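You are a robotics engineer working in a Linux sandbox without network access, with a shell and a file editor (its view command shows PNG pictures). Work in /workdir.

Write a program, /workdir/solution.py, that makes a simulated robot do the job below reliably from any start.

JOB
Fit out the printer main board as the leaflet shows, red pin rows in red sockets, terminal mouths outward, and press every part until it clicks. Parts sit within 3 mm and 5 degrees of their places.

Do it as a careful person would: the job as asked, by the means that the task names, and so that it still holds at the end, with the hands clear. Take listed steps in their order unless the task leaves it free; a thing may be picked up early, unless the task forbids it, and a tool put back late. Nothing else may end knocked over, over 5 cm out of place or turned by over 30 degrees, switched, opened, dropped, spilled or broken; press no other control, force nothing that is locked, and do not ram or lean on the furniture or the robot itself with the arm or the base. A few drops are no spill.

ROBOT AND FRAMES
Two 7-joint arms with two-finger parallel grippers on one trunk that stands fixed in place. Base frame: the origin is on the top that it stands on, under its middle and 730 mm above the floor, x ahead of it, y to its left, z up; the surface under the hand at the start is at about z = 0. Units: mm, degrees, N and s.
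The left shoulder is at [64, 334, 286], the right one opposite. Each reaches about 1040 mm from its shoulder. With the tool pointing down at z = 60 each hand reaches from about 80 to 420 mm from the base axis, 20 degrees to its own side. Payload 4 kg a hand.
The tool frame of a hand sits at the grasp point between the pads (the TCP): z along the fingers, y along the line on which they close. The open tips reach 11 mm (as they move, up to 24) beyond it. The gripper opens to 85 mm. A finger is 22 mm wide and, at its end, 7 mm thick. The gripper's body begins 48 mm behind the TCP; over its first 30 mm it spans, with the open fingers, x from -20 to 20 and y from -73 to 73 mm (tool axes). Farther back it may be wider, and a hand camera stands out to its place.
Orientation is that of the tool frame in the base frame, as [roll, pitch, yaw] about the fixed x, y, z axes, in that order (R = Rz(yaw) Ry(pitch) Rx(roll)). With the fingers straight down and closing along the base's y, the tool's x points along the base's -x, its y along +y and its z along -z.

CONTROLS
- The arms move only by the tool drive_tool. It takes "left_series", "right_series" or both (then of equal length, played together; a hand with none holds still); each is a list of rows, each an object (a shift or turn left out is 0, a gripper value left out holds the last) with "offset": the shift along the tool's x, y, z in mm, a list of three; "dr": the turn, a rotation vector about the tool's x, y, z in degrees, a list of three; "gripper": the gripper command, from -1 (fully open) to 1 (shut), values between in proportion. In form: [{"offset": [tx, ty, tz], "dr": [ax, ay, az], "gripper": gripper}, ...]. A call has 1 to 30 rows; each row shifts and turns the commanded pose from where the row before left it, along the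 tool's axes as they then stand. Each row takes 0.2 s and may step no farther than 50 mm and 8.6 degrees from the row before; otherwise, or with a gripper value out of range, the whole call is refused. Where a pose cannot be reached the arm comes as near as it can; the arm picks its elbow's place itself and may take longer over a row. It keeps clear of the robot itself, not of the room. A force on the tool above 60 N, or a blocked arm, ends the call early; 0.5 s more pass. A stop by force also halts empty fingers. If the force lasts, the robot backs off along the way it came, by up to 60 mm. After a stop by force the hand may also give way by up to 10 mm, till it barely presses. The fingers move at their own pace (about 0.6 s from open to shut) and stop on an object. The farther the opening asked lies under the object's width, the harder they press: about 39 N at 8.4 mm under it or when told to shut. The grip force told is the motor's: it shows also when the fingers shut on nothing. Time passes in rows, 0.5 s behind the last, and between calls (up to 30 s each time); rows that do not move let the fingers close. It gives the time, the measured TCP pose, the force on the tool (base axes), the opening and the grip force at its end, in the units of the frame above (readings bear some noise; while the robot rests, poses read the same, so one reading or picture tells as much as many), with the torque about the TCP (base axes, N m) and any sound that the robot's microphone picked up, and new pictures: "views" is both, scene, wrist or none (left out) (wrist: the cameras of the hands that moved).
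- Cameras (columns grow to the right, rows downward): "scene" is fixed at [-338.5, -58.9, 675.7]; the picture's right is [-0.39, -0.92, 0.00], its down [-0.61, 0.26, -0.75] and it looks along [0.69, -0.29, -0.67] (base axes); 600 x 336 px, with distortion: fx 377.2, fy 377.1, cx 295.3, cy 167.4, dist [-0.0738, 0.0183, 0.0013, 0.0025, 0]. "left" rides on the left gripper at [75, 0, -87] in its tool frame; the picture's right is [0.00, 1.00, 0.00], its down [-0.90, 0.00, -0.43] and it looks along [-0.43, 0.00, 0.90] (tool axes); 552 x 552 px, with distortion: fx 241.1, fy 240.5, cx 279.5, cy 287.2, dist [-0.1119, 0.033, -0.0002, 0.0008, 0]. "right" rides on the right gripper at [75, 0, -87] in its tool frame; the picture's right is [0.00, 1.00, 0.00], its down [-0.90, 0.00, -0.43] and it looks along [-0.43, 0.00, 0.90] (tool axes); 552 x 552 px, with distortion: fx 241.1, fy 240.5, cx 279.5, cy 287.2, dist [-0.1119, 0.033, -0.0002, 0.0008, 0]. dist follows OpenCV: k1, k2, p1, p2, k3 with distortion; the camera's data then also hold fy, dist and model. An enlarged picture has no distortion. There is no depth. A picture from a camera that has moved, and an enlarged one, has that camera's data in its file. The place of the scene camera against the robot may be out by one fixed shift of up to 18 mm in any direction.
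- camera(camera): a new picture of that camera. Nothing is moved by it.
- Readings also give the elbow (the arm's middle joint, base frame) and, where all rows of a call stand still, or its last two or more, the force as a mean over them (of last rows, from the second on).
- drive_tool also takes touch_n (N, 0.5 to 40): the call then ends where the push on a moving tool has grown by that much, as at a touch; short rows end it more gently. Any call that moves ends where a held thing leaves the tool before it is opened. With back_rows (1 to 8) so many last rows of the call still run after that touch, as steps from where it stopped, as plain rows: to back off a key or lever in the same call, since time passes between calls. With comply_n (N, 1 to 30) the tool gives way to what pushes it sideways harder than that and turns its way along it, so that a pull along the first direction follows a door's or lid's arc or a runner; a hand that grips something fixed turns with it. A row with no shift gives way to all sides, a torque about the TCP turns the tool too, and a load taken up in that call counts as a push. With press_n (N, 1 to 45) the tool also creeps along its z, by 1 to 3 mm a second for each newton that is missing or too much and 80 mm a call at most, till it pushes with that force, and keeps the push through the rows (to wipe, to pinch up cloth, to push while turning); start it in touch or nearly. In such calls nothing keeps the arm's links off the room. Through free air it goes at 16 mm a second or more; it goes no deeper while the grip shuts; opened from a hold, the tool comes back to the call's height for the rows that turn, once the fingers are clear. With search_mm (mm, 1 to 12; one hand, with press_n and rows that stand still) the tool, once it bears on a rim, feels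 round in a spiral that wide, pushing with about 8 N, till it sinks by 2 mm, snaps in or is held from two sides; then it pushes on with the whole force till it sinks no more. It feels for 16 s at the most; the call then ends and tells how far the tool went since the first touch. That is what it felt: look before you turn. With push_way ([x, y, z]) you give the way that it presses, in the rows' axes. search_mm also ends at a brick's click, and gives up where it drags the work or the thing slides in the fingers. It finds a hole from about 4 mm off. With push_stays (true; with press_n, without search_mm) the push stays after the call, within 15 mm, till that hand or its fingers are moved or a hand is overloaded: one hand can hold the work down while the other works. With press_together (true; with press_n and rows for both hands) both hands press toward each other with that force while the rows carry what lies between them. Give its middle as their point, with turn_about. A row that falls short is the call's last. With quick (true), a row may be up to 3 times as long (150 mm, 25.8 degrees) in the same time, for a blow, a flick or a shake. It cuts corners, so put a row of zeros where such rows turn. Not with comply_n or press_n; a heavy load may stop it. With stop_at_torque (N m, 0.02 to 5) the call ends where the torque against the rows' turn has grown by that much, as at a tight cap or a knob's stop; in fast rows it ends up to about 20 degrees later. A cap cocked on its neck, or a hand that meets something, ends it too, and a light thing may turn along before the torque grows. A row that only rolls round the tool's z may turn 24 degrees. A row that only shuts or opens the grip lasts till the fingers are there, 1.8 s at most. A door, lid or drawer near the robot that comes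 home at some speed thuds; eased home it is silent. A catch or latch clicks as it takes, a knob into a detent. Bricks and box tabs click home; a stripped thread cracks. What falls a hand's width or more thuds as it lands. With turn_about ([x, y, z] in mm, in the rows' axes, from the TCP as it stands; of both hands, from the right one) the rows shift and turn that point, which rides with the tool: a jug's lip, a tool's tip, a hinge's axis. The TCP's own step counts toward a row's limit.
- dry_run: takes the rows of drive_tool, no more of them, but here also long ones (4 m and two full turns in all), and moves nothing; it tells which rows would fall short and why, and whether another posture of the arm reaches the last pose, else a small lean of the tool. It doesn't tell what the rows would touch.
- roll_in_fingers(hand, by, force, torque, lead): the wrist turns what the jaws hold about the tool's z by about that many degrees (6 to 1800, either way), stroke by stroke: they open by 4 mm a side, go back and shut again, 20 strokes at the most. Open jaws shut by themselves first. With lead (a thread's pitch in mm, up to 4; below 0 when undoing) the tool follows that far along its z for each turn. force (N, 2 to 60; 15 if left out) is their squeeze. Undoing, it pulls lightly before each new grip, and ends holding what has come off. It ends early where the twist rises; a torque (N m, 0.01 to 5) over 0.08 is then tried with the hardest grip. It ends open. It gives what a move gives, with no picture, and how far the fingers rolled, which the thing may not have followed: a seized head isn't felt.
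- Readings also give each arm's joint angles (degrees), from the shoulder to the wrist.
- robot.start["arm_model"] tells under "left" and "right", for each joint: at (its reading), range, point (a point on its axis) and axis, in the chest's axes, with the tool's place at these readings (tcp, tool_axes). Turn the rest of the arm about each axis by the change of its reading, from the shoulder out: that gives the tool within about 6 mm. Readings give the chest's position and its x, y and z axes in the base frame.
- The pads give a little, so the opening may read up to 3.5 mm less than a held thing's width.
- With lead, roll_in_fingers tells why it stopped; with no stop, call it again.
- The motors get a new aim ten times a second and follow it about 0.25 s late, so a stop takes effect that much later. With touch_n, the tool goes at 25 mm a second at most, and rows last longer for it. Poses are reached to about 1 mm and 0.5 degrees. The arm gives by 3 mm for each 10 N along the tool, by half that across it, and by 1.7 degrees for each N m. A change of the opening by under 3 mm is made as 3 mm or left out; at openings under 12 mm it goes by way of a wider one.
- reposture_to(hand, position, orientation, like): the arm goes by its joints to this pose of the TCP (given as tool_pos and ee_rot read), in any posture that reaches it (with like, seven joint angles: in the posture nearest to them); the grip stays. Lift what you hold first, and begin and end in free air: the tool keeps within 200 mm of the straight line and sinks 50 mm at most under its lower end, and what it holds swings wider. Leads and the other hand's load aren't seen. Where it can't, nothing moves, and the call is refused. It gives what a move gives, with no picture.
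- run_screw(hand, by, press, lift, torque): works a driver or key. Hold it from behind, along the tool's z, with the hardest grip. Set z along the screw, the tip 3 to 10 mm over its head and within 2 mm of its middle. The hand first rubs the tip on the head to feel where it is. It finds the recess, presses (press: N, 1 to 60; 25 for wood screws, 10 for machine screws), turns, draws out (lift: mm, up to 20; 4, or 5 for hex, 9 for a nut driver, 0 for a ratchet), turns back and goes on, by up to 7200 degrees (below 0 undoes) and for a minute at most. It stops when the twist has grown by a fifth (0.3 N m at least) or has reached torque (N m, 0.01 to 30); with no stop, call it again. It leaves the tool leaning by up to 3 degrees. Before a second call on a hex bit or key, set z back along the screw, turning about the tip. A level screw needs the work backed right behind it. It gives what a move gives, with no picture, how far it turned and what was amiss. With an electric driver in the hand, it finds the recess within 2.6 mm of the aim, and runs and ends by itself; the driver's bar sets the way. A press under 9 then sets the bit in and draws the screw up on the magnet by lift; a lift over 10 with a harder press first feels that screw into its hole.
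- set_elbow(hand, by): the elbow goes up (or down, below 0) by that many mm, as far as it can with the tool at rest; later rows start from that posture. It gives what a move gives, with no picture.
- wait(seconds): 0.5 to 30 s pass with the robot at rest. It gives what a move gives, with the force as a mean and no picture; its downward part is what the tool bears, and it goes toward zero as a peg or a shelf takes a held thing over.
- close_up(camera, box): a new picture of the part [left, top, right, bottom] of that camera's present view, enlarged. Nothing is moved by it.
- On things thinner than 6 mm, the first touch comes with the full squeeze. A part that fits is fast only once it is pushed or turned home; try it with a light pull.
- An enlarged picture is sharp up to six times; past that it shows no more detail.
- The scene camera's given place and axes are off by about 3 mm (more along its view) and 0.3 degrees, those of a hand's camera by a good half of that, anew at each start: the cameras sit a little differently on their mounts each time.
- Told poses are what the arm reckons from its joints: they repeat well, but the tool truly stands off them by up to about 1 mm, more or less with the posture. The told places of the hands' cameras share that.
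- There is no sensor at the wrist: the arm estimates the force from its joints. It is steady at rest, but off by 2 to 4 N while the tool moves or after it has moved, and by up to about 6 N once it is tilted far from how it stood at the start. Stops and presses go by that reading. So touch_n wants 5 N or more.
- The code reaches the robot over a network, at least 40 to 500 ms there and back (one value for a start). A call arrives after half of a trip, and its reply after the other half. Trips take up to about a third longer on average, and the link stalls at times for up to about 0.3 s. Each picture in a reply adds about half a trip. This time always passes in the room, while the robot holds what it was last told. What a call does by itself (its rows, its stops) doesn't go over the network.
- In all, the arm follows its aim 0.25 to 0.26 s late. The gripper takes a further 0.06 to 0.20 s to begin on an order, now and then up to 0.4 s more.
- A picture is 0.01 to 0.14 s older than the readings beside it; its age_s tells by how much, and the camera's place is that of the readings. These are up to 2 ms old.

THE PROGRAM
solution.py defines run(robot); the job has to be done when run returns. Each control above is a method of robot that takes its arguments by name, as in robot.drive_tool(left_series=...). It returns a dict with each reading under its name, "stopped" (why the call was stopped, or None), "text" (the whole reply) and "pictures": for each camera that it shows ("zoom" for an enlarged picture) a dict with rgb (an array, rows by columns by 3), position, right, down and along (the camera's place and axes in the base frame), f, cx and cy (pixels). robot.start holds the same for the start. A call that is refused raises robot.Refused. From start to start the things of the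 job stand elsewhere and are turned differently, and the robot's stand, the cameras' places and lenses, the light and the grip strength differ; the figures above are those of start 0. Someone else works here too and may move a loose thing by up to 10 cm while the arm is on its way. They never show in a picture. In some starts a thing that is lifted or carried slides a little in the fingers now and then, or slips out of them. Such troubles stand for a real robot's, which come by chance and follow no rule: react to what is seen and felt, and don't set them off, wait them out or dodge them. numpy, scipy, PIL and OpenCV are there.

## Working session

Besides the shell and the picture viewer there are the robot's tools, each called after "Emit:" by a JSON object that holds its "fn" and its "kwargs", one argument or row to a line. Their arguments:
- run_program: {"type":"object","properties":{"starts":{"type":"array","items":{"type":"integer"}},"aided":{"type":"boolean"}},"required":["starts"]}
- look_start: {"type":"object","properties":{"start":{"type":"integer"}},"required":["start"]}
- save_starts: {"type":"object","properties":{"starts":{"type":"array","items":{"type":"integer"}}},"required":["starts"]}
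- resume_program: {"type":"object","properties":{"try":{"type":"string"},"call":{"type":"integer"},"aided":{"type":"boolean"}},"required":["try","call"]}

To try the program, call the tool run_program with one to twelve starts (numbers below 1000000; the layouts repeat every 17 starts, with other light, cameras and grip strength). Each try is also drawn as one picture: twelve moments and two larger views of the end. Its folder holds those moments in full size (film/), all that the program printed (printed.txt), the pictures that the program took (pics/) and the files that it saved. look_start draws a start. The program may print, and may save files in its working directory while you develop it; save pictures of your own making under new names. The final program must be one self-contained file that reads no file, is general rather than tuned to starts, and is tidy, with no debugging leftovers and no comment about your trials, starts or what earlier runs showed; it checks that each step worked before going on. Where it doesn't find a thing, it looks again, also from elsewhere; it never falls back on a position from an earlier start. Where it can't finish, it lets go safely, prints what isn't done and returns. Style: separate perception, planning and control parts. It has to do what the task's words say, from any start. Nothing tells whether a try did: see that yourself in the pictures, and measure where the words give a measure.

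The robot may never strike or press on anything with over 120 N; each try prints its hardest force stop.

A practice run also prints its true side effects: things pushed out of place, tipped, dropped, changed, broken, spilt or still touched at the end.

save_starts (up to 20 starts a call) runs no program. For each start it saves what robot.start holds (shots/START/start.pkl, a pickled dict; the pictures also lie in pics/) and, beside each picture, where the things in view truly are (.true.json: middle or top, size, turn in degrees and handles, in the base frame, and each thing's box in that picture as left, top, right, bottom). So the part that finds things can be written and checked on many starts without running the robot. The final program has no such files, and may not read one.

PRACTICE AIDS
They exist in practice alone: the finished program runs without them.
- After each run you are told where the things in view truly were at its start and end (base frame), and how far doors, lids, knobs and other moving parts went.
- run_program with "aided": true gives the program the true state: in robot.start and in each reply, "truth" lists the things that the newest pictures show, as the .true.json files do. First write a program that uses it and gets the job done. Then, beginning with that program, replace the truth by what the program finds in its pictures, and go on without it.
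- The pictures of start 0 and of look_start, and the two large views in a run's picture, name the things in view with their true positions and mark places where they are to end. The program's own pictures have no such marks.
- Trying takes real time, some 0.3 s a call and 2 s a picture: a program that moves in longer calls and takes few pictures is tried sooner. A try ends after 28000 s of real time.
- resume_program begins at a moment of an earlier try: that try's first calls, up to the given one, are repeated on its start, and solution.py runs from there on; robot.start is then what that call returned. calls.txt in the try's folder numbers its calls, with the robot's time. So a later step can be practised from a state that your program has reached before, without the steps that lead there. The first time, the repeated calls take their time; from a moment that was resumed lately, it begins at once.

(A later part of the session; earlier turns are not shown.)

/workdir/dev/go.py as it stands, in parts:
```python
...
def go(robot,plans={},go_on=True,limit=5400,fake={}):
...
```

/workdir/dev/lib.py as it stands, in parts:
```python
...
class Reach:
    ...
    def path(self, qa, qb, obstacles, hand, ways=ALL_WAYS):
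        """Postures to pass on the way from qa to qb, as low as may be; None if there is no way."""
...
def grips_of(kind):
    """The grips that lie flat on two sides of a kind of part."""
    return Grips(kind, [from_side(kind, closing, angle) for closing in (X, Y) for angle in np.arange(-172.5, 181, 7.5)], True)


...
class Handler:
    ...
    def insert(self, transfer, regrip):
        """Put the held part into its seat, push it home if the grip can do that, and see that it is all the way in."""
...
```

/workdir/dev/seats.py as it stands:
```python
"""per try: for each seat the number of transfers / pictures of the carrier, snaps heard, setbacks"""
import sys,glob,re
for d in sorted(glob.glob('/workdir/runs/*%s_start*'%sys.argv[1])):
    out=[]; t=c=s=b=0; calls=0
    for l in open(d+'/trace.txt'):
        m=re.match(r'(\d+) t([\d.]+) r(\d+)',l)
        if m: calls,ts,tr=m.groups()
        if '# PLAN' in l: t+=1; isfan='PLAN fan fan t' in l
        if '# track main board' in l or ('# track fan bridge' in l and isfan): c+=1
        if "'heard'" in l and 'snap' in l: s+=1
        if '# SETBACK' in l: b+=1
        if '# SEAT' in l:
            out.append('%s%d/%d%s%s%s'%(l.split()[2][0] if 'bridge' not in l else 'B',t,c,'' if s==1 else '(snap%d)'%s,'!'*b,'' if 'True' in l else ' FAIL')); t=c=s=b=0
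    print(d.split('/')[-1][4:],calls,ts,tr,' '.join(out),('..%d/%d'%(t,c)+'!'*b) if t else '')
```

```bash
cd /workdir && ls runs | tail -50 | tr '\n' ' '; echo; cd dev; for r in 022 023 024; do echo == $r; python3 seats.py $r; done; cat log.py | head -80
```

```text
020_start5 020_start6 021_start0 021_start1 021_start11 021_start13 021_start14 021_start15 021_start16 021_start2 021_start4 021_start6 021_start7 021_start9 022_start0 022_start1 022_start11 022_start12 022_start13 022_start16 022_start3 022_start4 022_start5 022_start6 022_start7 022_start9 023_start17 023_start18 023_start19 023_start20 023_start21 023_start22 023_start24 023_start28 023_start30 023_start31 023_start32 023_start33 024_start1 024_start23 024_start25 024_start26 024_start27 024_start28 024_start29 024_start32 024_start45 024_start47 024_start49 024_start50 
== 022
start0 67 153.0 472 r1/2 y2/2 
start1 171 362.4 1191 r9/2!!!!!!!!! y2/2 
start11 314 594.8 1851 r16/0(snap0) FAIL y4/2 
start12 49 98.0 318 r1/2 y1/2 
start13 88 178.6 536 r2/2 y2/2 
start16 461 663.8 2165 r16/0(snap0) FAIL y16/0(snap0)! FAIL 
start3 128 308.4 830 r2/2 y4/2! 
start4 193 523.4 1625 r8/2!!!!!!! y1/2 
start5 53 129.7 393 r1/2 y1/2 
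start6 84 194.6 584 r2/2 y2/2 
start7 101 229.6 645 r3/2!! y1/2 
start9 70 143.4 437 r1/2 y2/2 
== 023
start17 526 1243.3 3751 s1/2 s1/2 s2/2 s3/2 s3/2 r1/2 r1/2 y2/2 g2/2 o2/2 B1/2 f1/2 
start18 888 1937.0 5930 s2/2 s4/2 s3/2 s3/2 s3/2 r1/2 r11/4!!!!!!!!! y2/2! g3/2!! o2/2 B2/8!! f1/2 
start19 641 1645.4 4792 s1/2 s2/2 s3/2 s5/2! s3/2 r1/2 r2/2 y2/2 g3/2 o2/2 B1/2 f2/2 
start20 641 1440.8 4267 s1/4 s3/2 s3/2 s3/2 s3/2 r1/2 r3/2 y3/2 g2/2 o2/2 B1/2 f1/2 
start21 719 1784.8 5052 s3/2!!!! s3/2 s3/2 s4/2!!!! s4/2 r1/2 r4/2!!! y1/2 g2/2 o3/2 B1/2 f1/2 
start22 603 1405.1 4147 s2/2 s2/2 s3/2!! s3/2!! s4/2! r1/3 r1/2 y1/2 g2/2 o2/2 B1/2 f1/2 
start24 709 1754.9 4990 s2/2 s2/2 s5/2!! s4/2!! s3/2 r1/2 r2/2 y1/2 g3/2 o4/2!!!! B1/2 f1/2 
start28 780 1850.3 5236 s2/2 s3/2 s3/2 s2/2 s3/2!! r1/2 r3/2!! y16/0(snap0)!! FAIL g3/2 o3/2!! B1/2 f1/2 
start30 846 1978.0 5663 s3/4!!!!! s2/2 s3/2 s6/2!! s4/2 r2/4!! r2/2 y2/2 g2/2 o3/3 B2/2 f2/2!! 
start31 604 1331.5 3955 s2/2 s2/2 s2/2 s3/2 s3/2 r1/2 r2/2!! y2/2 g2/2 o2/2 B2/2!! f1/2 
start32 668 1632.1 4674 s2/2 s2/2 s2/2 s2/2 s3/2 r1/2 r8/0(snap0)!!!!!!!! FAIL y1/2 g3/2 o3/2 B1/2 f1/2 
start33 1419 3436.7 10015 s2/2 s2/2 s6/2!! s3/2 s0/0(snap0)!!!!!!!! FAIL r1/3 r2/2 y2/2 g5/2!!!! o10/7!!!!!!!!!! ..2/0
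== 024
start1 99 226.2 1214 s3/3!! r1/2 
start23 616 1516.8 6188 s1/2 s2/2 s2/2 s2/2 s3/2 r1/3 r2/2 y3/2!! g2/2 o2/2 B1/2 f1/2 
start25 637 1560.6 6050 s2/2 s2/2 s2/2 s3/2 s3/3 r1/2 r2/2 y2/2 g2/2 o3/2 B1/2 f1/2 
start26 682 1470.0 5938 s3/2 s3/2 s4/3!! s3/2 s4/2 r1/2 r1/2 y2/2 g2/2 o2/2 B1/3 f1/2 
start27 685 1428.8 5740 s2/2 s2/2 s3/2 s3/2 s3/2 r2/3 r2/2 y1/2 g2/3 o4/2!! B1/3 f1/2 
start28 873 1811.4 6868 s2/2 s2/2 s7/2!!!! s3/2 s3/2 r1/2 r2/3 y3/2 g3/2 o3/2!! ..3/4!!!!
start29 608 1264.4 5018 s1/2 s2/2 s3/2 s3/2 s3/3 r1/2 r2/2 y1/2 g2/2 o3/2 B1/2 f1/2 
start32 717 1601.0 6293 s2/2 s2/2 s2/2 s2/2 s3/2 r1/2 r7/2! y1/2 g3/2 o3/2 B1/2 f1/2 
start45 657 1579.4 6332 s2/2 s2/2 s2/2 s3/2 s3/2 r1/2 r2/2 y3/2 g3/2 o2/2 B1/2 f1/3 
start47 783 1839.5 6819 s2/2 s2/2 s4/2! s4/2 s4/2 r2/2 r2/2 y2/2 ..3/3!!!!
start49 506 1149.6 4618 s2/2 s2/2 s2/2 s3/2!! s3/2 r1/2 r12/0(snap0)!!!!!!!!!!!! FAIL 
start50 768 1684.7 6480 s2/2 s2/2 s3/2 s3/2 s3/2 r1/2 r2/2 y2/2 g2/2 o4/6(snap0)!! B2/2 f1/3 
"""dev logging helpers"""
import sys; sys.path.insert(0,'/workdir/dev')
import lib
from lib import *
import pickle,time
np.set_printoptions(precision=1,suppress=True,linewidth=170)
NAMES={'stepper driver':'stepper driver','radio module':'radio module','red fuse':'board fuse','yellow fuse':'board fuse','green terminal':'terminal block','orange terminal':'terminal block','fan bridge':'fan bridge','fan':'driver fan','main board':'printer main board','work board':'small work board'}
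class Tap:
    def __init__(s,link):
        s.link=link; s.truth=link.robot.start.get('truth') or []; s.n=0; call=link.call
        def call2(c,**k):
            r=call(c,**k); s.n+=1
            if r.get('truth'): s.truth=r['truth']
            return r
        link.call=call2
    def err(s,kind,T):
        m=apply(T,kind.shape.middle); c=[t for t in s.truth if t['name']==NAMES[kind.name]]
        if not c: return 'no truth'
        t=min(c,key=lambda t:np.linalg.norm(m-t['centre']))
        return 'err %s tilt %.0f/%d'%(m-t['centre'],np.degrees(np.arccos(np.clip(T[2,2],-1,1))),t['tilt'])
def bench(p): return apply(inverse(BENCH),p).round()
class Trace:
    """writes every call to trace.txt"""
    def __init__(s,crew,name='trace.txt'):
        s.f=open(name,'w'); link=crew.link; call=link.call; s.n=0; s.crew=crew; s.t0=time.time(); s.texts=open('texts.txt','w')
        s.limit=1e9
        def call2(c,**k):
            if time.time()-s.t0>s.limit: s.limit=1e9; raise TimeoutError('real time limit')
            try: r=call(c,**k)
            except link.robot.Refused as e:
                s.say('REFUSED',c,k.get('hand'),np.round(k.get('like',[])),str(e)[:150]); raise
            s.n+=1
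            h=k.get('hand') or k.get('camera') or ('left' if 'left_series' in k else 'right')
            if h=='scene': h='left'
            rows=k.get(h+'_series'); what=''
            if rows: what='%d rows %s g%s'%(len(rows),np.round(np.sum([x.get('offset',[0,0,0]) for x in rows],axis=0),2),[round(x['gripper'],2) for x in rows if 'gripper' in x])
            opts={a:b for a,b in k.items() if a not in('left_series','right_series','hand','position','orientation','like','camera')}
            R=link.readings
            s.f.write('%d t%.1f r%.0f %s %s %s %s -> p%s F%s gap %.1f %s\n'%(s.n,R['t'],time.time()-s.t0,c[:9],h[0],what,opts or '',np.array(R[h+'_tool_pos']),np.array(R[h+'_contact_force']),R[h+'_finger_gap'],'' if c=='close_up' else r.get('stopped') or ''))
            extra={a:b for a,b in r.items() if not a.startswith(('left','right','chest')) and a not in('t','text','pictures','stopped','truth')}
            if extra: s.f.write('    %s\n'%extra)
            s.texts.write('--- %d\n%s\n'%(s.n,r['text'])); s.f.flush(); s.texts.flush()
            return r
        link.call=call2
    def say(s,*a): s.f.write('  # '+' '.join(str(x) for x in a)+'\n'); s.f.flush()
def pose6(T): return '%s %s'%(np.round(T[:3,3],2).tolist(),np.round(Rotation.from_matrix(T[:3,:3]).as_rotvec(degrees=True),1).tolist())
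def restore(robot,s):
    from st import state
    from t_plan import world
    w=world(s); c=Crew(robot,w)
    if s==9: errs={h:e[0] for h,e in state(9)[0]['arms'].items()}
    else:
        cal={**pickle.load(open('/workdir/dev/cal_0.pkl','rb')),**pickle.load(open('/workdir/dev/cal_8.pkl','rb'))}; errs={h:cal[s,h][0] for h in HANDS}
    for h,a in c.arms.items(): a.mount_error=errs[h]
    return w,c
```

```bash
cd /workdir && export OMP_NUM_THREADS=1 && cat > solution.py <<'EOF'
import sys; sys.path.insert(0,'/workdir/dev')
from go import go
def run(robot): go(robot, go_on=False, limit=9000)
EOF
cd dev && python3 -c "
import go, lib, numpy as np
k=lib.GREEN_TERMINAL; print(k.shape.low,k.shape.high,k.shape.middle,len(k.shape.edge_points)); g=lib.grips_of(k); print(len(g.every))
" && cat t69.py | head -30
```

```text
[-11.99  -6.43  -0.2 ] [11.99  6.33 21.  ] [ 0.   -0.05 10.4 ] 528
62584
from kp import *
recs=[r for r in pickle.load(open('term.pkl','rb')) if r[2][1]=='track' and not (r[1]=='50' and r[2][0]>=605) and r[1]!='33']
def model(kind,ch,dz=0):
    ways=4 if kind is GREEN_TERMINAL else 2; colour=kind.marks[0]
    length, places = ways * 5.08 + 3.66, (np.arange(ways) - (ways - 1) / 2) * 5.08
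    pieces = [(colour, *span(length, 12.65, 6.85, 20.5)), (colour, *span(length - 1.7, 9, ch+dz, 6.85))]
    if ch: pieces+=[(colour,*span(length-1.7-2*ch,9-2*ch,dz,ch+dz))]
    mouths = [(BLACK, *span(3.2, 0.2, 10.8, 15.5, x, -6.33)) for x in places]
    screws = [(GREY, *span(3, 3, 20.5, 21, x)) for x in places]
    return Kind(kind.name, Shape(pieces + mouths, screws), [span(length - 1.7, 9, 0, 7), span(length + 0.2, 13, 7, 21)],marks=(colour,))
for ch,dz in ((0,0),(0.75,0),(0.75,-0.4),(0.9,-0.2)):
    M={k.name:model(k,ch,dz) for k in (GREEN_TERMINAL,ORANGE_TERMINAL)}; out={}
    for run,s,x in recs:
        if x[6] not in (lib.IN_FINGERS,lib.ON_BENCH): continue
        r=track(M[x[2]],x[3],x[4],x[5],x[6],x[7]); out.setdefault((x[2][:3],x[6]==lib.IN_FINGERS),[]).append((angle_between(x[3],r.pose),np.linalg.norm(step_between(x[3],r.pose,KINDS[x[2]].shape.middle)[:3]),r.support))
    print(ch,dz)
    for k,v in sorted(out.items()):
        v=np.array(v); print('  ',k,len(v),'angle',np.percentile(v[:,0],[50,75,90,100]),'>5: %d'%(v[:,0]>5).sum(),'shift',np.percentile(v[:,1],[50,90]),'support %.3f'%v[:,2].mean(),flush=True)
```

Emit:
{"fn": "run_program", "kwargs": {
  "starts": [60,62,64,66,67,51,52,53,54,55,56,58],
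  "aided": true
}}

```text
start 60: the program ran to its end; ended at 1583 s after 740 calls; force stops 0; side effects: none; picture: runs/025_start60/film.png
truly, at the start (base frame, mm): printer main board middle [263.0, -249.0, 39.0], turned -45.0 degrees; stepper driver middle [133.0, -66.0, 19.0], turned 25.0 degrees; stepper driver middle [155.0, -43.0, 19.0], turned 133.0 degrees; stepper driver middle [288.0, -139.0, 19.0], turned -94.0 degrees; stepper driver middle [96.0, -113.0, 19.0], turned 154.0 degrees; stepper driver middle [171.0, 24.0, 7.0], turned 8.0 degrees; radio module middle [163.0, -156.0, 19.0], turned -45.0 degrees; board fuse middle [254.0, -401.0, 14.0], turned -11.0 degrees; board fuse middle [161.0, -356.0, 2.0], turned -99.0 degrees; terminal block middle [448.0, -307.0, 19.0], turned 171.0 degrees; terminal block middle [201.0, -337.0, 19.0], turned -176.0 degrees; fan bridge middle [81.0, -180.0, 26.0], turned -45.0 degrees; driver fan middle [339.0, -368.0, 19.0], turned -131.0 degrees; main board leaflet middle [390.0, -11.0, 133.0], turned -39.0 degrees; small work board middle [247.0, -247.0, 11.0], turned -45.0 degrees
truly, at the end (base frame, mm): printer main board middle [268.0, -266.0, 39.0], turned -43.0 degrees; stepper driver middle [285.0, -248.0, 36.0], turned -44.0 degrees; stepper driver middle [302.0, -265.0, 36.0], turned -44.0 degrees; stepper driver middle [250.0, -215.0, 36.0], turned -43.0 degrees; stepper driver middle [267.0, -232.0, 36.0], turned -43.0 degrees; stepper driver middle [320.0, -281.0, 36.0], turned -43.0 degrees; radio module middle [216.0, -253.0, 31.0], turned -44.0 degrees; board fuse middle [252.0, -276.0, 33.0], turned -43.0 degrees; board fuse middle [271.0, -295.0, 33.0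], turned -43.0 degrees; terminal block middle [247.0, -300.0, 34.0], turned -43.0 degrees; terminal block middle [283.0, -326.0, 34.0], turned -44.0 degrees; fan bridge middle [285.0, -248.0, 61.0], turned -43.0 degrees; driver fan middle [285.0, -248.0, 68.0], turned 47.0 degrees; main board leaflet middle [392.0, -11.0, 133.0], turned -39.0 degrees
Setback: the yellow fuse is not in the fingers as it should be.
Setback: the main board is not where it was.
All parts are fitted.
layout None calls 729 t 1583 cpu 180 real 6372

start 62: the program ran to its end; ended at 1552 s after 755 calls; force stops 0; side effects: none; picture: runs/025_start62/film.png
truly, at the start (base frame, mm): printer main board middle [279.0, -194.0, 39.0], turned 133.0 degrees; stepper driver middle [144.0, 36.0, 9.0], turned 67.0 degrees; stepper driver middle [137.0, -27.0, 19.0], turned -58.0 degrees; stepper driver middle [184.0, -115.0, 19.0], turned 0.0 degrees; stepper driver middle [124.0, -134.0, 19.0], turned -46.0 degrees; stepper driver middle [175.0, -44.0, 19.0], turned -124.0 degrees; radio module middle [165.0, -279.0, 19.0], turned 30.0 degrees; board fuse middle [204.0, -256.0, 14.0], turned 31.0 degrees; board fuse middle [207.0, -382.0, 2.0], turned -158.0 degrees; terminal block middle [226.0, -337.0, 19.0], turned -75.0 degrees; terminal block middle [332.0, -293.0, 19.0], turned 30.0 degrees; fan bridge middle [81.0, -180.0, 26.0], turned -45.0 degrees; driver fan middle [233.0, -439.0, 7.0], turned -176.0 degrees; main board leaflet middle [457.0, -101.0, 133.0], turned -45.0 degrees
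truly, at the end (base frame, mm): printer main board middle [282.0, -196.0, 39.0], turned 133.0 degrees; stepper driver middle [248.0, -195.0, 36.0], turned 133.0 degrees; stepper driver middle [280.0, -230.0, 36.0], turned 133.0 degrees; stepper driver middle [232.0, -177.0, 36.0], turned 133.0 degrees; stepper driver middle [297.0, -248.0, 36.0], turned 133.0 degrees; stepper driver middle [264.0, -213.0, 36.0], turned 133.0 degrees; radio module middle [333.0, -213.0, 31.0], turned 133.0 degrees; board fuse middle [299.0, -187.0, 33.0], turned 133.0 degrees; board fuse middle [281.0, -168.0, 33.0], turned 133.0 degrees; terminal block middle [306.0, -163.0, 34.0], turned 133.0 degrees; terminal block middle [272.0, -135.0, 34.0], turned 133.0 degrees; fan bridge middle [264.0, -213.0, 61.0], turned 133.0 degrees; driver fan middle [264.0, -213.0, 68.0], turned 133.0 degrees; main board leaflet middle [457.0, -101.0, 133.0], turned -45.0 degrees
Setback: the stepper driver did not come up with the fingers.
Setback: a move of the left arm ended early: stopped (left hand): the held thing left the tool.
Setback: the fan bridge has slid in the fingers.
All parts are fitted.
layout None calls 752 t 1552 cpu 218 real 6039

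start 64: the program ran to its end; ended at 2030 s after 804 calls; force stops 0; side effects: none; picture: runs/025_start64/film.png
truly, at the start (base frame, mm): printer main board middle [234.0, -451.0, 33.0], turned -41.0 degrees; stepper driver middle [165.0, 12.0, 11.0], turned 44.0 degrees; stepper driver middle [303.0, -151.0, 19.0], turned 64.0 degrees; stepper driver middle [178.0, -263.0, 19.0], turned -67.0 degrees; radio module middle [215.0, -92.0, 19.0], turned -78.0 degrees; board fuse middle [250.0, -308.0, 14.0], turned -102.0 degrees; board fuse middle [320.0, -243.0, 14.0], turned -39.0 degrees; terminal block middle [368.0, -256.0, 19.0], turned 2.0 degrees; terminal block middle [165.0, -344.0, 7.0], turned -177.0 degrees; fan bridge middle [85.0, -176.0, 26.0], turned -45.0 degrees; driver fan middle [293.0, -370.0, 19.0], turned -145.0 degrees; main board leaflet middle [422.0, -82.0, 133.0], turned -46.0 degrees; small work board middle [251.0, -244.0, 11.0], turned -45.0 degrees
truly, at the end (base frame, mm): printer main board middle [234.0, -451.0, 33.0], turned -41.0 degrees; stepper driver middle [214.0, -401.0, 33.0], turned -41.0 degrees; stepper driver middle [250.0, -433.0, 33.0], turned -41.0 degrees; stepper driver middle [232.0, -417.0, 33.0], turned -42.0 degrees; radio module middle [182.0, -439.0, 22.0], turned -41.0 degrees; board fuse middle [219.0, -462.0, 26.0], turned -41.0 degrees; board fuse middle [239.0, -480.0, 26.0], turned -41.0 degrees; terminal block middle [214.0, -486.0, 24.0], turned -42.0 degrees; terminal block middle [251.0, -510.0, 25.0], turned -41.0 degrees; fan bridge middle [248.0, -435.0, 58.0], turned -41.0 degrees; driver fan middle [247.0, -436.0, 65.0], turned 139.0 degrees; main board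 leaflet middle [422.0, -82.0, 133.0], turned -46.0 degrees
Setback: the stepper driver is not where it was.
Setback: the stepper driver is not where it was.
Setback: there is no way to take the red fuse.
Setback: a move of the left arm ended early: stopped (left hand): the held thing left the tool.
All parts are fitted.
layout None calls 795 t 2030 cpu 272 real 7305

start 66: the program ran to its end; ended at 1922 s after 724 calls; force stops 0; side effects: none; picture: runs/025_start66/film.png
truly, at the start (base frame, mm): printer main board middle [263.0, -249.0, 39.0], turned -45.0 degrees; stepper driver middle [111.0, -40.0, 19.0], turned -4.0 degrees; stepper driver middle [159.0, 20.0, 7.0], turned 13.0 degrees; stepper driver middle [275.0, -112.0, 11.0], turned 44.0 degrees; stepper driver middle [174.0, -104.0, 19.0], turned 37.0 degrees; stepper driver middle [86.0, -87.0, 19.0], turned -55.0 degrees; radio module middle [173.0, -41.0, 19.0], turned 116.0 degrees; board fuse middle [401.0, -226.0, 2.0], turned 20.0 degrees; board fuse middle [366.0, -372.0, 14.0], turned 20.0 degrees; terminal block middle [341.0, -200.0, 19.0], turned 104.0 degrees; terminal block middle [217.0, -434.0, 7.0], turned -83.0 degrees; fan bridge middle [81.0, -180.0, 26.0], turned -45.0 degrees; driver fan middle [280.0, -482.0, 7.0], turned 18.0 degrees; main board leaflet middle [510.0, -177.0, 133.0], turned -46.0 degrees; small work board middle [247.0, -247.0, 11.0], turned -45.0 degrees
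truly, at the end (base frame, mm): printer main board middle [123.0, -148.0, 50.0], turned 128.0 degrees; stepper driver middle [90.0, -144.0, 52.0], turned 128.0 degrees; stepper driver middle [104.0, -163.0, 52.0], turned 128.0 degrees; stepper driver middle [75.0, -125.0, 52.0], turned 128.0 degrees; stepper driver middle [134.0, -201.0, 52.0], turned 128.0 degrees; stepper driver middle [119.0, -182.0, 52.0], turned 127.0 degrees; radio module middle [171.0, -170.0, 37.0], turned 128.0 degrees; board fuse middle [353.0, -465.0, 14.0], turned -159.0 degrees; board fuse middle [366.0, -372.0, 14.0], turned 20.0 degrees; terminal block middle [214.0, -98.0, 19.0], turned 121.0 degrees; terminal block middle [217.0, -434.0, 7.0], turned -83.0 degrees; fan bridge middle [77.0, -185.0, 26.0], turned -44.0 degrees; driver fan middle [280.0, -482.0, 7.0], turned 18.0 degrees
Setback: a move of the left arm ended early: stopped (left hand): the held thing left the tool.
Setback: a move of the left arm ended early: stopped (left hand): the held thing left the tool.
Setback: the red fuse is not in the fingers as it should be.
Setback: the main board is not where it was.
Setback: the main board does not show.
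Setback: the main board does not show.
Setback: the main board does not show.
Setback: the main board does not show.
Setback: the main board does not show.
Setback: the main board does not show.
Setback: the main board does not show.
Setback: the main board does not show.
Setback: the main board does not show.
Setback: the main board does not show.
Not fitted: red fuse, yellow fuse, green terminal, orange terminal, fan bridge, fan.
layout None calls 722 t 1922 cpu 374 real 7182

start 67: the program ran to its end; ended at 1747 s after 698 calls; force stops 0; side effects: none; picture: runs/025_start67/film.png
truly, at the start (base frame, mm): printer main board middle [203.0, -421.0, 33.0], turned 134.0 degrees; stepper driver middle [178.0, -31.0, 19.0], turned -152.0 degrees; stepper driver middle [105.0, -57.0, 19.0], turned -8.0 degrees; stepper driver middle [142.0, -74.0, 19.0], turned -147.0 degrees; stepper driver middle [252.0, -126.0, 19.0], turned -35.0 degrees; stepper driver middle [139.0, 45.0, 9.0], turned 112.0 degrees; radio module middle [206.0, -177.0, 19.0], turned -122.0 degrees; board fuse middle [372.0, -324.0, 14.0], turned -54.0 degrees; board fuse middle [334.0, -239.0, 14.0], turned 125.0 degrees; terminal block middle [228.0, -281.0, 19.0], turned 39.0 degrees; terminal block middle [469.0, -299.0, 12.0], turned 32.0 degrees; fan bridge middle [81.0, -180.0, 26.0], turned -45.0 degrees; driver fan middle [302.0, -366.0, 19.0], turned -107.0 degrees; main board leaflet middle [443.0, -95.0, 133.0], turned -45.0 degrees
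truly, at the end (base frame, mm): printer main board middle [205.0, -422.0, 33.0], turned 135.0 degrees; stepper driver middle [171.0, -422.0, 27.0], turned 135.0 degrees; stepper driver middle [222.0, -473.0, 27.0], turned 135.0 degrees; stepper driver middle [188.0, -439.0, 27.0], turned 135.0 degrees; radio module middle [257.0, -437.0, 29.0], turned 135.0 degrees; board fuse middle [223.0, -412.0, 30.0], turned -45.0 degrees; board fuse middle [204.0, -393.0, 30.0], turned -45.0 degrees; terminal block middle [228.0, -388.0, 33.0], turned 135.0 degrees; terminal block middle [193.0, -361.0, 33.0], turned 135.0 degrees; fan bridge middle [186.0, -441.0, 52.0], turned 135.0 degrees; driver fan middle [185.0, -442.0, 60.0], turned -135.0 degrees; main board leaflet middle [443.0, -95.0, 133.0], turned -45.0 degrees
All parts are fitted.
layout None calls 692 t 1747 cpu 237 real 6727

start 51: the program ran to its end; ended at 1449 s after 634 calls; force stops 0; side effects: none; picture: runs/025_start51/film.png
truly, at the start (base frame, mm): printer main board middle [263.0, -249.0, 39.0], turned -45.0 degrees; stepper driver middle [228.0, -79.0, 19.0], turned -162.0 degrees; stepper driver middle [211.0, -18.0, 7.0], turned -24.0 degrees; stepper driver middle [209.0, -110.0, 23.0], turned -45.0 degrees; stepper driver middle [169.0, 15.0, 11.0], turned 43.0 degrees; radio module middle [105.0, -28.0, 19.0], turned -9.0 degrees; board fuse middle [205.0, -341.0, 14.0], turned -173.0 degrees; board fuse middle [327.0, -176.0, 14.0], turned 143.0 degrees; terminal block middle [303.0, -386.0, 19.0], turned 43.0 degrees; terminal block middle [339.0, -335.0, 19.0], turned -79.0 degrees; fan bridge middle [81.0, -180.0, 26.0], turned -45.0 degrees; driver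 fan middle [227.0, -397.0, 15.0], turned -52.0 degrees; main board leaflet middle [470.0, -93.0, 133.0], turned -50.0 degrees; small work board middle [248.0, -247.0, 11.0], turned -45.0 degrees
truly, at the end (base frame, mm): printer main board middle [262.0, -250.0, 39.0], turned -45.0 degrees; stepper driver middle [279.0, -233.0, 36.0], turned -45.0 degrees; stepper driver middle [296.0, -250.0, 36.0], turned -45.0 degrees; stepper driver middle [245.0, -199.0, 36.0], turned -45.0 degrees; stepper driver middle [313.0, -267.0, 36.0], turned -45.0 degrees; stepper driver middle [262.0, -216.0, 36.0], turned -45.0 degrees; radio module middle [210.0, -235.0, 31.0], turned -45.0 degrees; board fuse middle [245.0, -260.0, 33.0], turned -45.0 degrees; board fuse middle [264.0, -279.0, 33.0], turned -45.0 degrees; terminal block middle [239.0, -284.0, 34.0], turned -45.0 degrees; terminal block middle [275.0, -311.0, 34.0], turned -45.0 degrees; fan bridge middle [279.0, -233.0, 61.0], turned -45.0 degrees; driver fan middle [279.0, -233.0, 68.0], turned -45.0 degrees; main board leaflet middle [470.0, -93.0, 133.0], turned -50.0 degrees
Setback: no free way for the right arm.
Setback: the fan bridge has slid in the fingers.
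Setback: the fan bridge has slid in the fingers.
All parts are fitted.
layout None calls 629 t 1449 cpu 332 real 5634

start 52: the program ran to its end; ended at 1556 s after 653 calls; force stops 0; side effects: none; picture: runs/025_start52/film.png
truly, at the start (base frame, mm): printer main board middle [263.0, -249.0, 39.0], turned -45.0 degrees; stepper driver middle [160.0, -295.0, 19.0], turned -112.0 degrees; stepper driver middle [90.0, -81.0, 19.0], turned 109.0 degrees; stepper driver middle [288.0, -144.0, 19.0], turned 103.0 degrees; stepper driver middle [234.0, -95.0, 19.0], turned -78.0 degrees; radio module middle [216.0, -134.0, 19.0], turned -135.0 degrees; board fuse middle [445.0, -253.0, 2.0], turned -31.0 degrees; board fuse middle [393.0, -329.0, 14.0], turned -134.0 degrees; terminal block middle [209.0, -350.0, 19.0], turned -18.0 degrees; terminal block middle [352.0, -223.0, 19.0], turned -87.0 degrees; fan bridge middle [81.0, -180.0, 26.0], turned -45.0 degrees; driver fan middle [277.0, -406.0, 19.0], turned -94.0 degrees; main board leaflet middle [420.0, -48.0, 133.0], turned -50.0 degrees; small work board middle [248.0, -247.0, 11.0], turned -45.0 degrees
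truly, at the end (base frame, mm): printer main board middle [267.0, -251.0, 39.0], turned -46.0 degrees; stepper driver middle [301.0, -251.0, 36.0], turned -46.0 degrees; stepper driver middle [284.0, -234.0, 36.0], turned -46.0 degrees; stepper driver middle [317.0, -268.0, 36.0], turned -45.0 degrees; stepper driver middle [267.0, -217.0, 36.0], turned -46.0 degrees; stepper driver middle [250.0, -199.0, 36.0], turned -46.0 degrees; radio module middle [215.0, -235.0, 31.0], turned -46.0 degrees; board fuse middle [249.0, -260.0, 33.0], turned -46.0 degrees; board fuse middle [269.0, -280.0, 33.0], turned -46.0 degrees; terminal block middle [244.0, -284.0, 34.0], turned -46.0 degrees; terminal block middle [279.0, -312.0, 34.0], turned -45.0 degrees; fan bridge middle [284.0, -234.0, 61.0], turned 134.0 degrees; driver fan middle [284.0, -234.0, 68.0], turned -46.0 degrees; main board leaflet middle [420.0, -48.0, 133.0], turned -50.0 degrees
Setback: a move of the left arm ended early: stopped (left hand): the held thing left the tool.
All parts are fitted.
layout None calls 649 t 1556 cpu 192 real 6205

start 53: the program ran to its end; ended at 1444 s after 666 calls; force stops 0; side effects: none; picture: runs/025_start53/film.png
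truly, at the start (base frame, mm): printer main board middle [263.0, -249.0, 39.0], turned -45.0 degrees; stepper driver middle [156.0, -159.0, 19.0], turned -132.0 degrees; stepper driver middle [253.0, -85.0, 12.0], turned 45.0 degrees; stepper driver middle [222.0, -135.0, 19.0], turned -164.0 degrees; stepper driver middle [152.0, -77.0, 19.0], turned -147.0 degrees; stepper driver middle [174.0, -123.0, 19.0], turned -86.0 degrees; radio module middle [301.0, -151.0, 19.0], turned 122.0 degrees; board fuse middle [412.0, -315.0, 14.0], turned -123.0 degrees; board fuse middle [230.0, -418.0, 2.0], turned 38.0 degrees; terminal block middle [416.0, -233.0, 11.0], turned 153.0 degrees; terminal block middle [247.0, -381.0, 19.0], turned 75.0 degrees; fan bridge middle [81.0, -180.0, 26.0], turned -45.0 degrees; driver fan middle [150.0, -313.0, 17.0], turned 145.0 degrees; main board leaflet middle [437.0, -79.0, 133.0], turned -48.0 degrees
truly, at the end (base frame, mm): printer main board middle [263.0, -251.0, 39.0], turned -45.0 degrees; stepper driver middle [314.0, -268.0, 36.0], turned -45.0 degrees; stepper driver middle [247.0, -200.0, 36.0], turned -45.0 degrees; stepper driver middle [264.0, -217.0, 36.0], turned -45.0 degrees; stepper driver middle [297.0, -251.0, 36.0], turned -46.0 degrees; stepper driver middle [280.0, -234.0, 36.0], turned -46.0 degrees; radio module middle [212.0, -235.0, 31.0], turned -45.0 degrees; board fuse middle [246.0, -260.0, 33.0], turned -45.0 degrees; board fuse middle [265.0, -279.0, 33.0], turned -45.0 degrees; terminal block middle [240.0, -284.0, 34.0], turned -45.0 degrees; terminal block middle [276.0, -311.0, 34.0], turned -45.0 degrees; fan bridge middle [280.0, -234.0, 61.0], turned 134.0 degrees; driver fan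 middle [280.0, -234.0, 68.0], turned -135.0 degrees; main board leaflet middle [437.0, -79.0, 133.0], turned -48.0 degrees
Setback: the yellow fuse did not come along with the finger tips.
All parts are fitted.
layout None calls 661 t 1444 cpu 217 real 5703

start 54: the program ran to its end; ended at 2157 s after 1019 calls; force stops 0; side effects: none; picture: runs/025_start54/film.png
truly, at the start (base frame, mm): printer main board middle [263.0, -249.0, 39.0], turned -45.0 degrees; stepper driver middle [105.0, -8.0, 11.0], turned -99.0 degrees; stepper driver middle [226.0, -107.0, 19.0], turned 160.0 degrees; stepper driver middle [201.0, -36.0, 12.0], turned 55.0 degrees; stepper driver middle [127.0, -89.0, 19.0], turned 147.0 degrees; stepper driver middle [173.0, 8.0, 9.0], turned 20.0 degrees; radio module middle [162.0, -148.0, 19.0], turned -83.0 degrees; board fuse middle [320.0, -186.0, 14.0], turned -50.0 degrees; board fuse middle [232.0, -326.0, 14.0], turned -131.0 degrees; terminal block middle [326.0, -411.0, 19.0], turned 127.0 degrees; terminal block middle [157.0, -374.0, 7.0], turned 90.0 degrees; fan bridge middle [81.0, -180.0, 26.0], turned -45.0 degrees; driver fan middle [232.0, -447.0, 7.0], turned -70.0 degrees; main board leaflet middle [467.0, -137.0, 133.0], turned -42.0 degrees
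truly, at the end (base frame, mm): printer main board middle [268.0, -254.0, 39.0], turned -45.0 degrees; stepper driver middle [301.0, -253.0, 36.0], turned -45.0 degrees; stepper driver middle [250.0, -203.0, 36.0], turned -45.0 degrees; stepper driver middle [319.0, -270.0, 36.0], turned -45.0 degrees; stepper driver middle [267.0, -220.0, 36.0], turned -45.0 degrees; stepper driver middle [284.0, -237.0, 36.0], turned -45.0 degrees; radio module middle [216.0, -239.0, 31.0], turned -45.0 degrees; board fuse middle [251.0, -264.0, 34.0], turned -45.0 degrees; board fuse middle [270.0, -283.0, 33.0], turned 135.0 degrees; terminal block middle [245.0, -288.0, 34.0], turned -45.0 degrees; terminal block middle [281.0, -314.0, 34.0], turned -45.0 degrees; fan bridge middle [284.0, -237.0, 61.0], turned -45.0 degrees; driver fan middle [284.0, -237.0, 68.0], turned -45.0 degrees
Setback: a move of the left arm ended early: stopped (left hand): the held thing left the tool.
Setback: a move of the left arm ended early: stopped (left hand): the held thing left the tool.
Setback: a move of the left arm ended early: stopped (left hand): the held thing left the tool.
Setback: the stepper driver has slid in the fingers.
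Setback: a move of the left arm ended early: stopped (left hand): the held thing left the tool.
Setback: the yellow fuse did not come along with the finger tips.
Setback: the yellow fuse did not come along with the finger tips.
Setback: the yellow fuse did not come along with the finger tips.
Setback: the yellow fuse is not where it was.
Setback: the yellow fuse is not in the fingers as it should be.
Setback: the yellow fuse is not where it was.
Setback: a move of the left arm ended early: stopped (left hand): the held thing left the tool.
All parts are fitted.
layout None calls 1012 t 2157 cpu 320 real 8314

start 55: the program ran to its end; ended at 1816 s after 857 calls; force stops 0; side effects: none; picture: runs/025_start55/film.png
truly, at the start (base frame, mm): printer main board middle [256.0, -239.0, 39.0], turned -46.0 degrees; stepper driver middle [110.0, -28.0, 19.0], turned -165.0 degrees; stepper driver middle [167.0, -50.0, 19.0], turned 5.0 degrees; stepper driver middle [159.0, 48.0, 7.0], turned 102.0 degrees; stepper driver middle [15.0, -179.0, 11.0], turned 80.0 degrees; stepper driver middle [-17.0, -148.0, 12.0], turned -137.0 degrees; radio module middle [106.0, -96.0, 19.0], turned -117.0 degrees; board fuse middle [406.0, -305.0, 14.0], turned -63.0 degrees; board fuse middle [339.0, -319.0, 14.0], turned 60.0 degrees; terminal block middle [250.0, -350.0, 19.0], turned -146.0 degrees; terminal block middle [371.0, -248.0, 19.0], turned -117.0 degrees; fan bridge middle [76.0, -168.0, 26.0], turned -46.0 degrees; driver fan middle [260.0, -435.0, 15.0], turned -32.0 degrees; main board leaflet middle [437.0, -77.0, 133.0], turned -43.0 degrees; small work board middle [241.0, -238.0, 11.0], turned -46.0 degrees
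truly, at the end (base frame, mm): printer main board middle [256.0, -240.0, 39.0], turned -46.0 degrees; stepper driver middle [290.0, -240.0, 36.0], turned -46.0 degrees; stepper driver middle [273.0, -223.0, 36.0], turned -46.0 degrees; stepper driver middle [257.0, -206.0, 36.0], turned -46.0 degrees; stepper driver middle [307.0, -257.0, 36.0], turned -46.0 degrees; stepper driver middle [240.0, -189.0, 36.0], turned -46.0 degrees; radio module middle [204.0, -224.0, 31.0], turned -46.0 degrees; board fuse middle [239.0, -249.0, 33.0], turned -46.0 degrees; board fuse middle [258.0, -269.0, 33.0], turned -46.0 degrees; terminal block middle [233.0, -273.0, 34.0], turned -46.0 degrees; terminal block middle [268.0, -301.0, 34.0], turned -46.0 degrees; fan bridge middle [273.0, -223.0, 61.0], turned -46.0 degrees; driver fan middle [273.0, -223.0, 68.0], turned -46.0 degrees; main board leaflet middle [437.0, -77.0, 133.0], turned -43.0 degrees
Setback: a move of the left arm ended early: stopped (left hand): the held thing left the tool.
Setback: a move of the right arm ended early: stopped (right hand): the held thing left the tool.
Setback: a move of the right arm ended early: stopped (right hand): the held thing left the tool.
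Setback: the red fuse is not where it was.
Setback: the red fuse is not in the fingers as it should be.
Setback: a move of the left arm ended early: stopped (left hand): the held thing left the tool.
Setback: a move of the left arm ended early: stopped (left hand): the held thing left the tool.
All parts are fitted.
layout None calls 850 t 1816 cpu 302 real 6669

start 56: the program ran to its end; ended at 1468 s after 609 calls; force stops 0; side effects: none; picture: runs/025_start56/film.png
truly, at the start (base frame, mm): printer main board middle [263.0, -249.0, 39.0], turned -45.0 degrees; stepper driver middle [252.0, -122.0, 19.0], turned -102.0 degrees; stepper driver middle [83.0, -265.0, 9.0], turned 127.0 degrees; stepper driver middle [110.0, 19.0, 9.0], turned 167.0 degrees; stepper driver middle [83.0, -106.0, 19.0], turned 54.0 degrees; stepper driver middle [204.0, -82.0, 19.0], turned -23.0 degrees; radio module middle [180.0, -29.0, 12.0], turned 43.0 degrees; board fuse middle [270.0, -469.0, 2.0], turned -20.0 degrees; board fuse middle [321.0, -404.0, 14.0], turned 86.0 degrees; terminal block middle [428.0, -276.0, 19.0], turned -154.0 degrees; terminal block middle [384.0, -243.0, 19.0], turned -161.0 degrees; fan bridge middle [81.0, -180.0, 26.0], turned -45.0 degrees; driver fan middle [170.0, -369.0, 7.0], turned -87.0 degrees; main board leaflet middle [430.0, -72.0, 133.0], turned -42.0 degrees
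truly, at the end (base frame, mm): printer main board middle [264.0, -251.0, 39.0], turned -45.0 degrees; stepper driver middle [264.0, -217.0, 36.0], turned -45.0 degrees; stepper driver middle [315.0, -268.0, 36.0], turned -45.0 degrees; stepper driver middle [298.0, -251.0, 36.0], turned -45.0 degrees; stepper driver middle [281.0, -234.0, 36.0], turned -45.0 degrees; stepper driver middle [247.0, -200.0, 36.0], turned -45.0 degrees; radio module middle [213.0, -236.0, 31.0], turned -45.0 degrees; board fuse middle [247.0, -260.0, 33.0], turned -45.0 degrees; board fuse middle [266.0, -280.0, 33.0], turned -45.0 degrees; terminal block middle [242.0, -285.0, 34.0], turned -45.0 degrees; terminal block middle [277.0, -312.0, 34.0], turned -45.0 degrees; fan bridge middle [281.0, -234.0, 61.0], turned -45.0 degrees; driver fan middle [281.0, -234.0, 68.0], turned -45.0 degrees; main board leaflet middle [430.0, -72.0, 133.0], turned -42.0 degrees
All parts are fitted.
layout None calls 606 t 1468 cpu 208 real 5548

start 58: the program ran to its end; ended at 2102 s after 984 calls; force stops 0; side effects: none; picture: runs/025_start58/film.png
truly, at the start (base frame, mm): printer main board middle [272.0, -236.0, 39.0], turned -45.0 degrees; stepper driver middle [148.0, -138.0, 19.0], turned 54.0 degrees; stepper driver middle [93.0, -251.0, 9.0], turned -32.0 degrees; stepper driver middle [131.0, 21.0, 11.0], turned -96.0 degrees; stepper driver middle [179.0, -56.0, 19.0], turned -156.0 degrees; stepper driver middle [16.0, -179.0, 7.0], turned 145.0 degrees; radio module middle [241.0, -94.0, 19.0], turned -147.0 degrees; board fuse middle [341.0, -185.0, 14.0], turned -78.0 degrees; board fuse middle [375.0, -346.0, 14.0], turned 115.0 degrees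; terminal block middle [165.0, -365.0, 7.0], turned -85.0 degrees; terminal block middle [206.0, -412.0, 7.0], turned 28.0 degrees; fan bridge middle [90.0, -168.0, 26.0], turned -45.0 degrees; driver fan middle [244.0, -354.0, 19.0], turned -25.0 degrees; main board leaflet middle [435.0, -53.0, 133.0], turned -38.0 degrees; small work board middle [256.0, -234.0, 11.0], turned -45.0 degrees
truly, at the end (base frame, mm): printer main board middle [306.0, -298.0, 39.0], turned -68.0 degrees; stepper driver middle [310.0, -245.0, 36.0], turned -68.0 degrees; stepper driver middle [319.0, -267.0, 36.0], turned -68.0 degrees; stepper driver middle [337.0, -312.0, 36.0], turned -68.0 degrees; stepper driver middle [328.0, -289.0, 36.0], turned -68.0 degrees; stepper driver middle [346.0, -334.0, 36.0], turned -68.0 degrees; radio module middle [264.0, -264.0, 31.0], turned -68.0 degrees; board fuse middle [286.0, -301.0, 33.0], turned -68.0 degrees; board fuse middle [296.0, -325.0, 33.0], turned -68.0 degrees; terminal block middle [271.0, -320.0, 34.0], turned -68.0 degrees; terminal block middle [293.0, -359.0, 34.0], turned -68.0 degrees; fan bridge middle [328.0, -289.0, 61.0], turned -69.0 degrees; driver fan middle [328.0, -289.0, 68.0], turned -159.0 degrees; main board leaflet middle [435.0, -53.0, 133.0], turned -38.0 degrees
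Setback: the stepper driver is not in the fingers as it should be.
Setback: the yellow fuse is not in the fingers as it should be.
Setback: the fingers did not close on the yellow fuse.
Setback: something is in the way to the yellow fuse.
Setback: something is in the way to the yellow fuse.
Setback: something is in the way to the yellow fuse.
Setback: the yellow fuse is not where it was.
Setback: something is in the way to the yellow fuse.
Setback: the fingers did not close on the yellow fuse.
Setback: the main board is not where it was.
Setback: there is no room to put the orange terminal in as it is held.
All parts are fitted.
layout None calls 978 t 2102 cpu 325 real 8113
```

View /workdir/runs/025_start66/film.png

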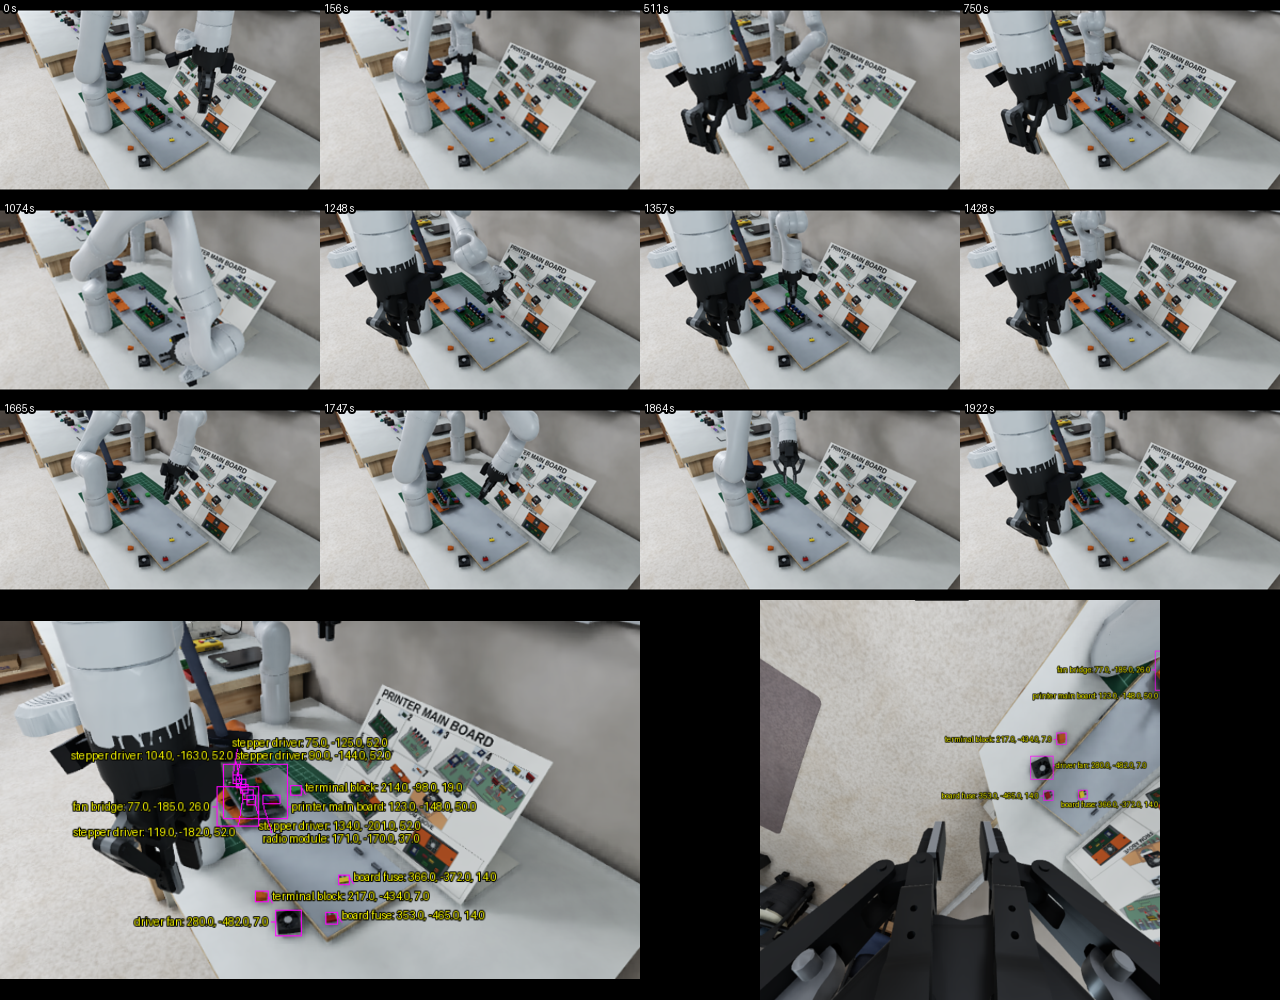

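```bash
cd /workdir/dev && python3 seats.py 025 && grep -n "SETBACK\|SHIFTED\|rec main" ../runs/025_start66/trace.txt | cut -c1-200 | head -50
```

```text
start51 629 1449.3 5634 s1/2 s1/2 s2/2 s4/2! s3/2 r1/2 r1/2 y3/2 g2/2 o2/2 B3/4!!!! f1/2 
start52 649 1556.1 6205 s2/2 s3/2!! s3/2 s3/2 s3/2 r1/3 r2/2 y2/2 g2/2 o2/2 B1/3 f1/2 
start53 661 1443.5 5703 s1/2 s2/3 s3/2 s3/2 s3/2 r1/2 r2/2 y3/2! g3/2 o2/2 B1/2 f2/2 
start54 1012 2157.3 8314 s4/2!! s6/3!!!!!! s5/2!! s3/2 s4/2 r1/2 r2/2 y10/2!!!!!!!! g4/3!! o2/2 B1/2 f1/2 
start55 850 1816.2 6669 s2/2 s2/2 s3/2 s4/2!! s6/2!!!! r1/2 r5/3!!!!!! y1/2 g2/2 o4/2!! B1/2 f1/2 
start56 606 1467.5 5548 s2/2 s2/2 s3/2 s4/2 s3/2 r1/2 r1/2 y1/2 g2/2 o2/2 B1/2 f1/2 
start58 978 2102.2 8113 s2/2 s2/2 s3/2 s4/2!! s3/2 r1/3 r2/2 y11/5!!!!!!!!!!!!!!!!! g3/2 o3/3!! B1/2 f2/6(snap0) 
start60 729 1583.2 6372 s3/2 s3/2 s3/2 s3/2 s3/2 r1/2 r1/2 y4/6!!!! g2/2 o2/2 B1/2 f1/2 
start62 752 1552.1 6039 s2/2 s3/2!! s2/2 s3/2 s5/2!! r1/2 r2/2 y3/2 g3/2 o2/2 B2/4!! f1/2 
start64 795 2029.9 7305 s2/2 s2/2 s5/2!!! s4/2 s4/2 r2/2 r5/2! y2/2 g2/2 o3/2 B3/2!! f1/2 
start66 722 1922.3 7182 s2/2 s3/2!! s2/2 s5/4!! s3/2 r1/2 r11/3(snap0)!!!!!!!!!!!!!! FAIL 
start67 692 1747.1 6727 s2/2 s2/2 s3/2 s3/2 s3/2 r1/3 r2/2 y2/2 g2/2 o3/2 B2/2 f1/2 
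43:  # rec main board 4 [352.  33.  16.] m 0.79 s 0.44 True err [-0.19  1.06 -4.54] tilt 0/0
290:  # SETBACK a move of the left arm ended early: stopped (left hand): the held thing left the tool
294:  # SETBACK a move of the left arm ended early: stopped (left hand): the held thing left the tool
483:  # SETBACK a move of the left arm ended early: stopped (left hand): the held thing left the tool
487:  # SETBACK a move of the left arm ended early: stopped (left hand): the held thing left the tool
957:  # SETBACK the red fuse is not in the fingers as it should be
968:  # SETBACK the red fuse is not in the fingers as it should be
1041:  # SETBACK the main board is not where it was
1051:  # SETBACK the main board is not where it was
1064:  # SHIFTED m 0.53 s 0.15 err [  14.5  -206.74  -10.57] tilt 10/13 pre err [138.41 -99.22 -12.55] tilt 0/13
1065:  # rec main board 3 [360.  10.  37.] m 0.63 s 0.02 True err [ 145.73 -108.04   -8.01] tilt 76/13
1066:  # SETBACK the main board does not show
1097:  # SHIFTED m 0.44 s 0.06 err [ 12.65  27.74 -12.82] tilt 1/13 pre err [138.41 -99.22 -12.55] tilt 0/13
1098:  # rec main board 3 [360.  10.  37.] m 0.58 s 0.14 True err [  56.56 -108.01   49.26] tilt 80/13
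1099:  # SETBACK the main board does not show
1112:  # SHIFTED m 0.48 s 0.07 err [ 13.11  27.69 -11.64] tilt 1/13 pre err [138.41 -99.22 -12.55] tilt 0/13
1113:  # rec main board 3 [360.  10.  37.] m 0.49 s 0.12 True err [ 28.06 -82.05  26.37] tilt 56/13
1114:  # SETBACK the main board does not show
1127:  # SHIFTED m 0.52 s 0.09 err [ 12.08  -3.55 -13.51] tilt 0/13 pre err [138.41 -99.22 -12.55] tilt 0/13
1128:  # rec main board 3 [360.  10.  37.] m 0.55 s 0.11 True err [ 57.47 -98.02  43.  ] tilt 68/13
1129:  # SETBACK the main board does not show
1142:  # SHIFTED m 0.47 s 0.06 err [ 12.13  28.98 -12.03] tilt 1/13 pre err [138.41 -99.22 -12.55] tilt 0/13
1143:  # rec main board 3 [360.  10.  37.] m 0.45 s 0.14 True err [ 38.61 -76.88  26.4 ] tilt 63/13
1144:  # SETBACK the main board does not show
1157:  # SHIFTED m 0.52 s 0.09 err [ 10.88  -4.03 -13.74] tilt 0/13 pre err [138.41 -99.22 -12.55] tilt 0/13
1158:  # rec main board 3 [360.  10.  37.] m 0.42 s 0.11 True err [  48.04 -115.47   44.84] tilt 62/13
1159:  # SETBACK the main board does not show
1172:  # SHIFTED m 0.47 s 0.06 err [ 12.52  28.31 -12.5 ] tilt 1/13 pre err [138.41 -99.22 -12.55] tilt 0/13
1173:  # rec main board 3 [360.  10.  37.] m 0.48 s 0.14 True err [ 24.7  -74.8   33.57] tilt 67/13
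1174:  # SETBACK the main board does not show
1187:  # SHIFTED m 0.51 s 0.09 err [  9.07  -8.19 -24.28] tilt 0/13 pre err [138.41 -99.22 -12.55] tilt 0/13
1188:  # rec main board 3 [360.  10.  37.] m 0.52 s 0.12 True err [  51.92 -100.04   33.01] tilt 66/13
1189:  # SETBACK the main board does not show
1202:  # SHIFTED m 0.50 s 0.07 err [ 10.11  29.23 -14.11] tilt 1/13 pre err [138.41 -99.22 -12.55] tilt 0/13
1203:  # rec main board 3 [360.  10.  37.] m 0.48 s 0.14 True err [ 39.26 -76.    25.88] tilt 67/13
1204:  # SETBACK the main board does not show
1217:  # SHIFTED m 0.52 s 0.08 err [ 12.27  -2.69 -11.75] tilt 0/13 pre err [138.41 -99.22 -12.55] tilt 0/13
1218:  # rec main board 3 [360.  10.  37.] m 0.60 s 0.10 True err [  46.47 -112.3    57.44] tilt 67/13
1219:  # SETBACK the main board does not show
```

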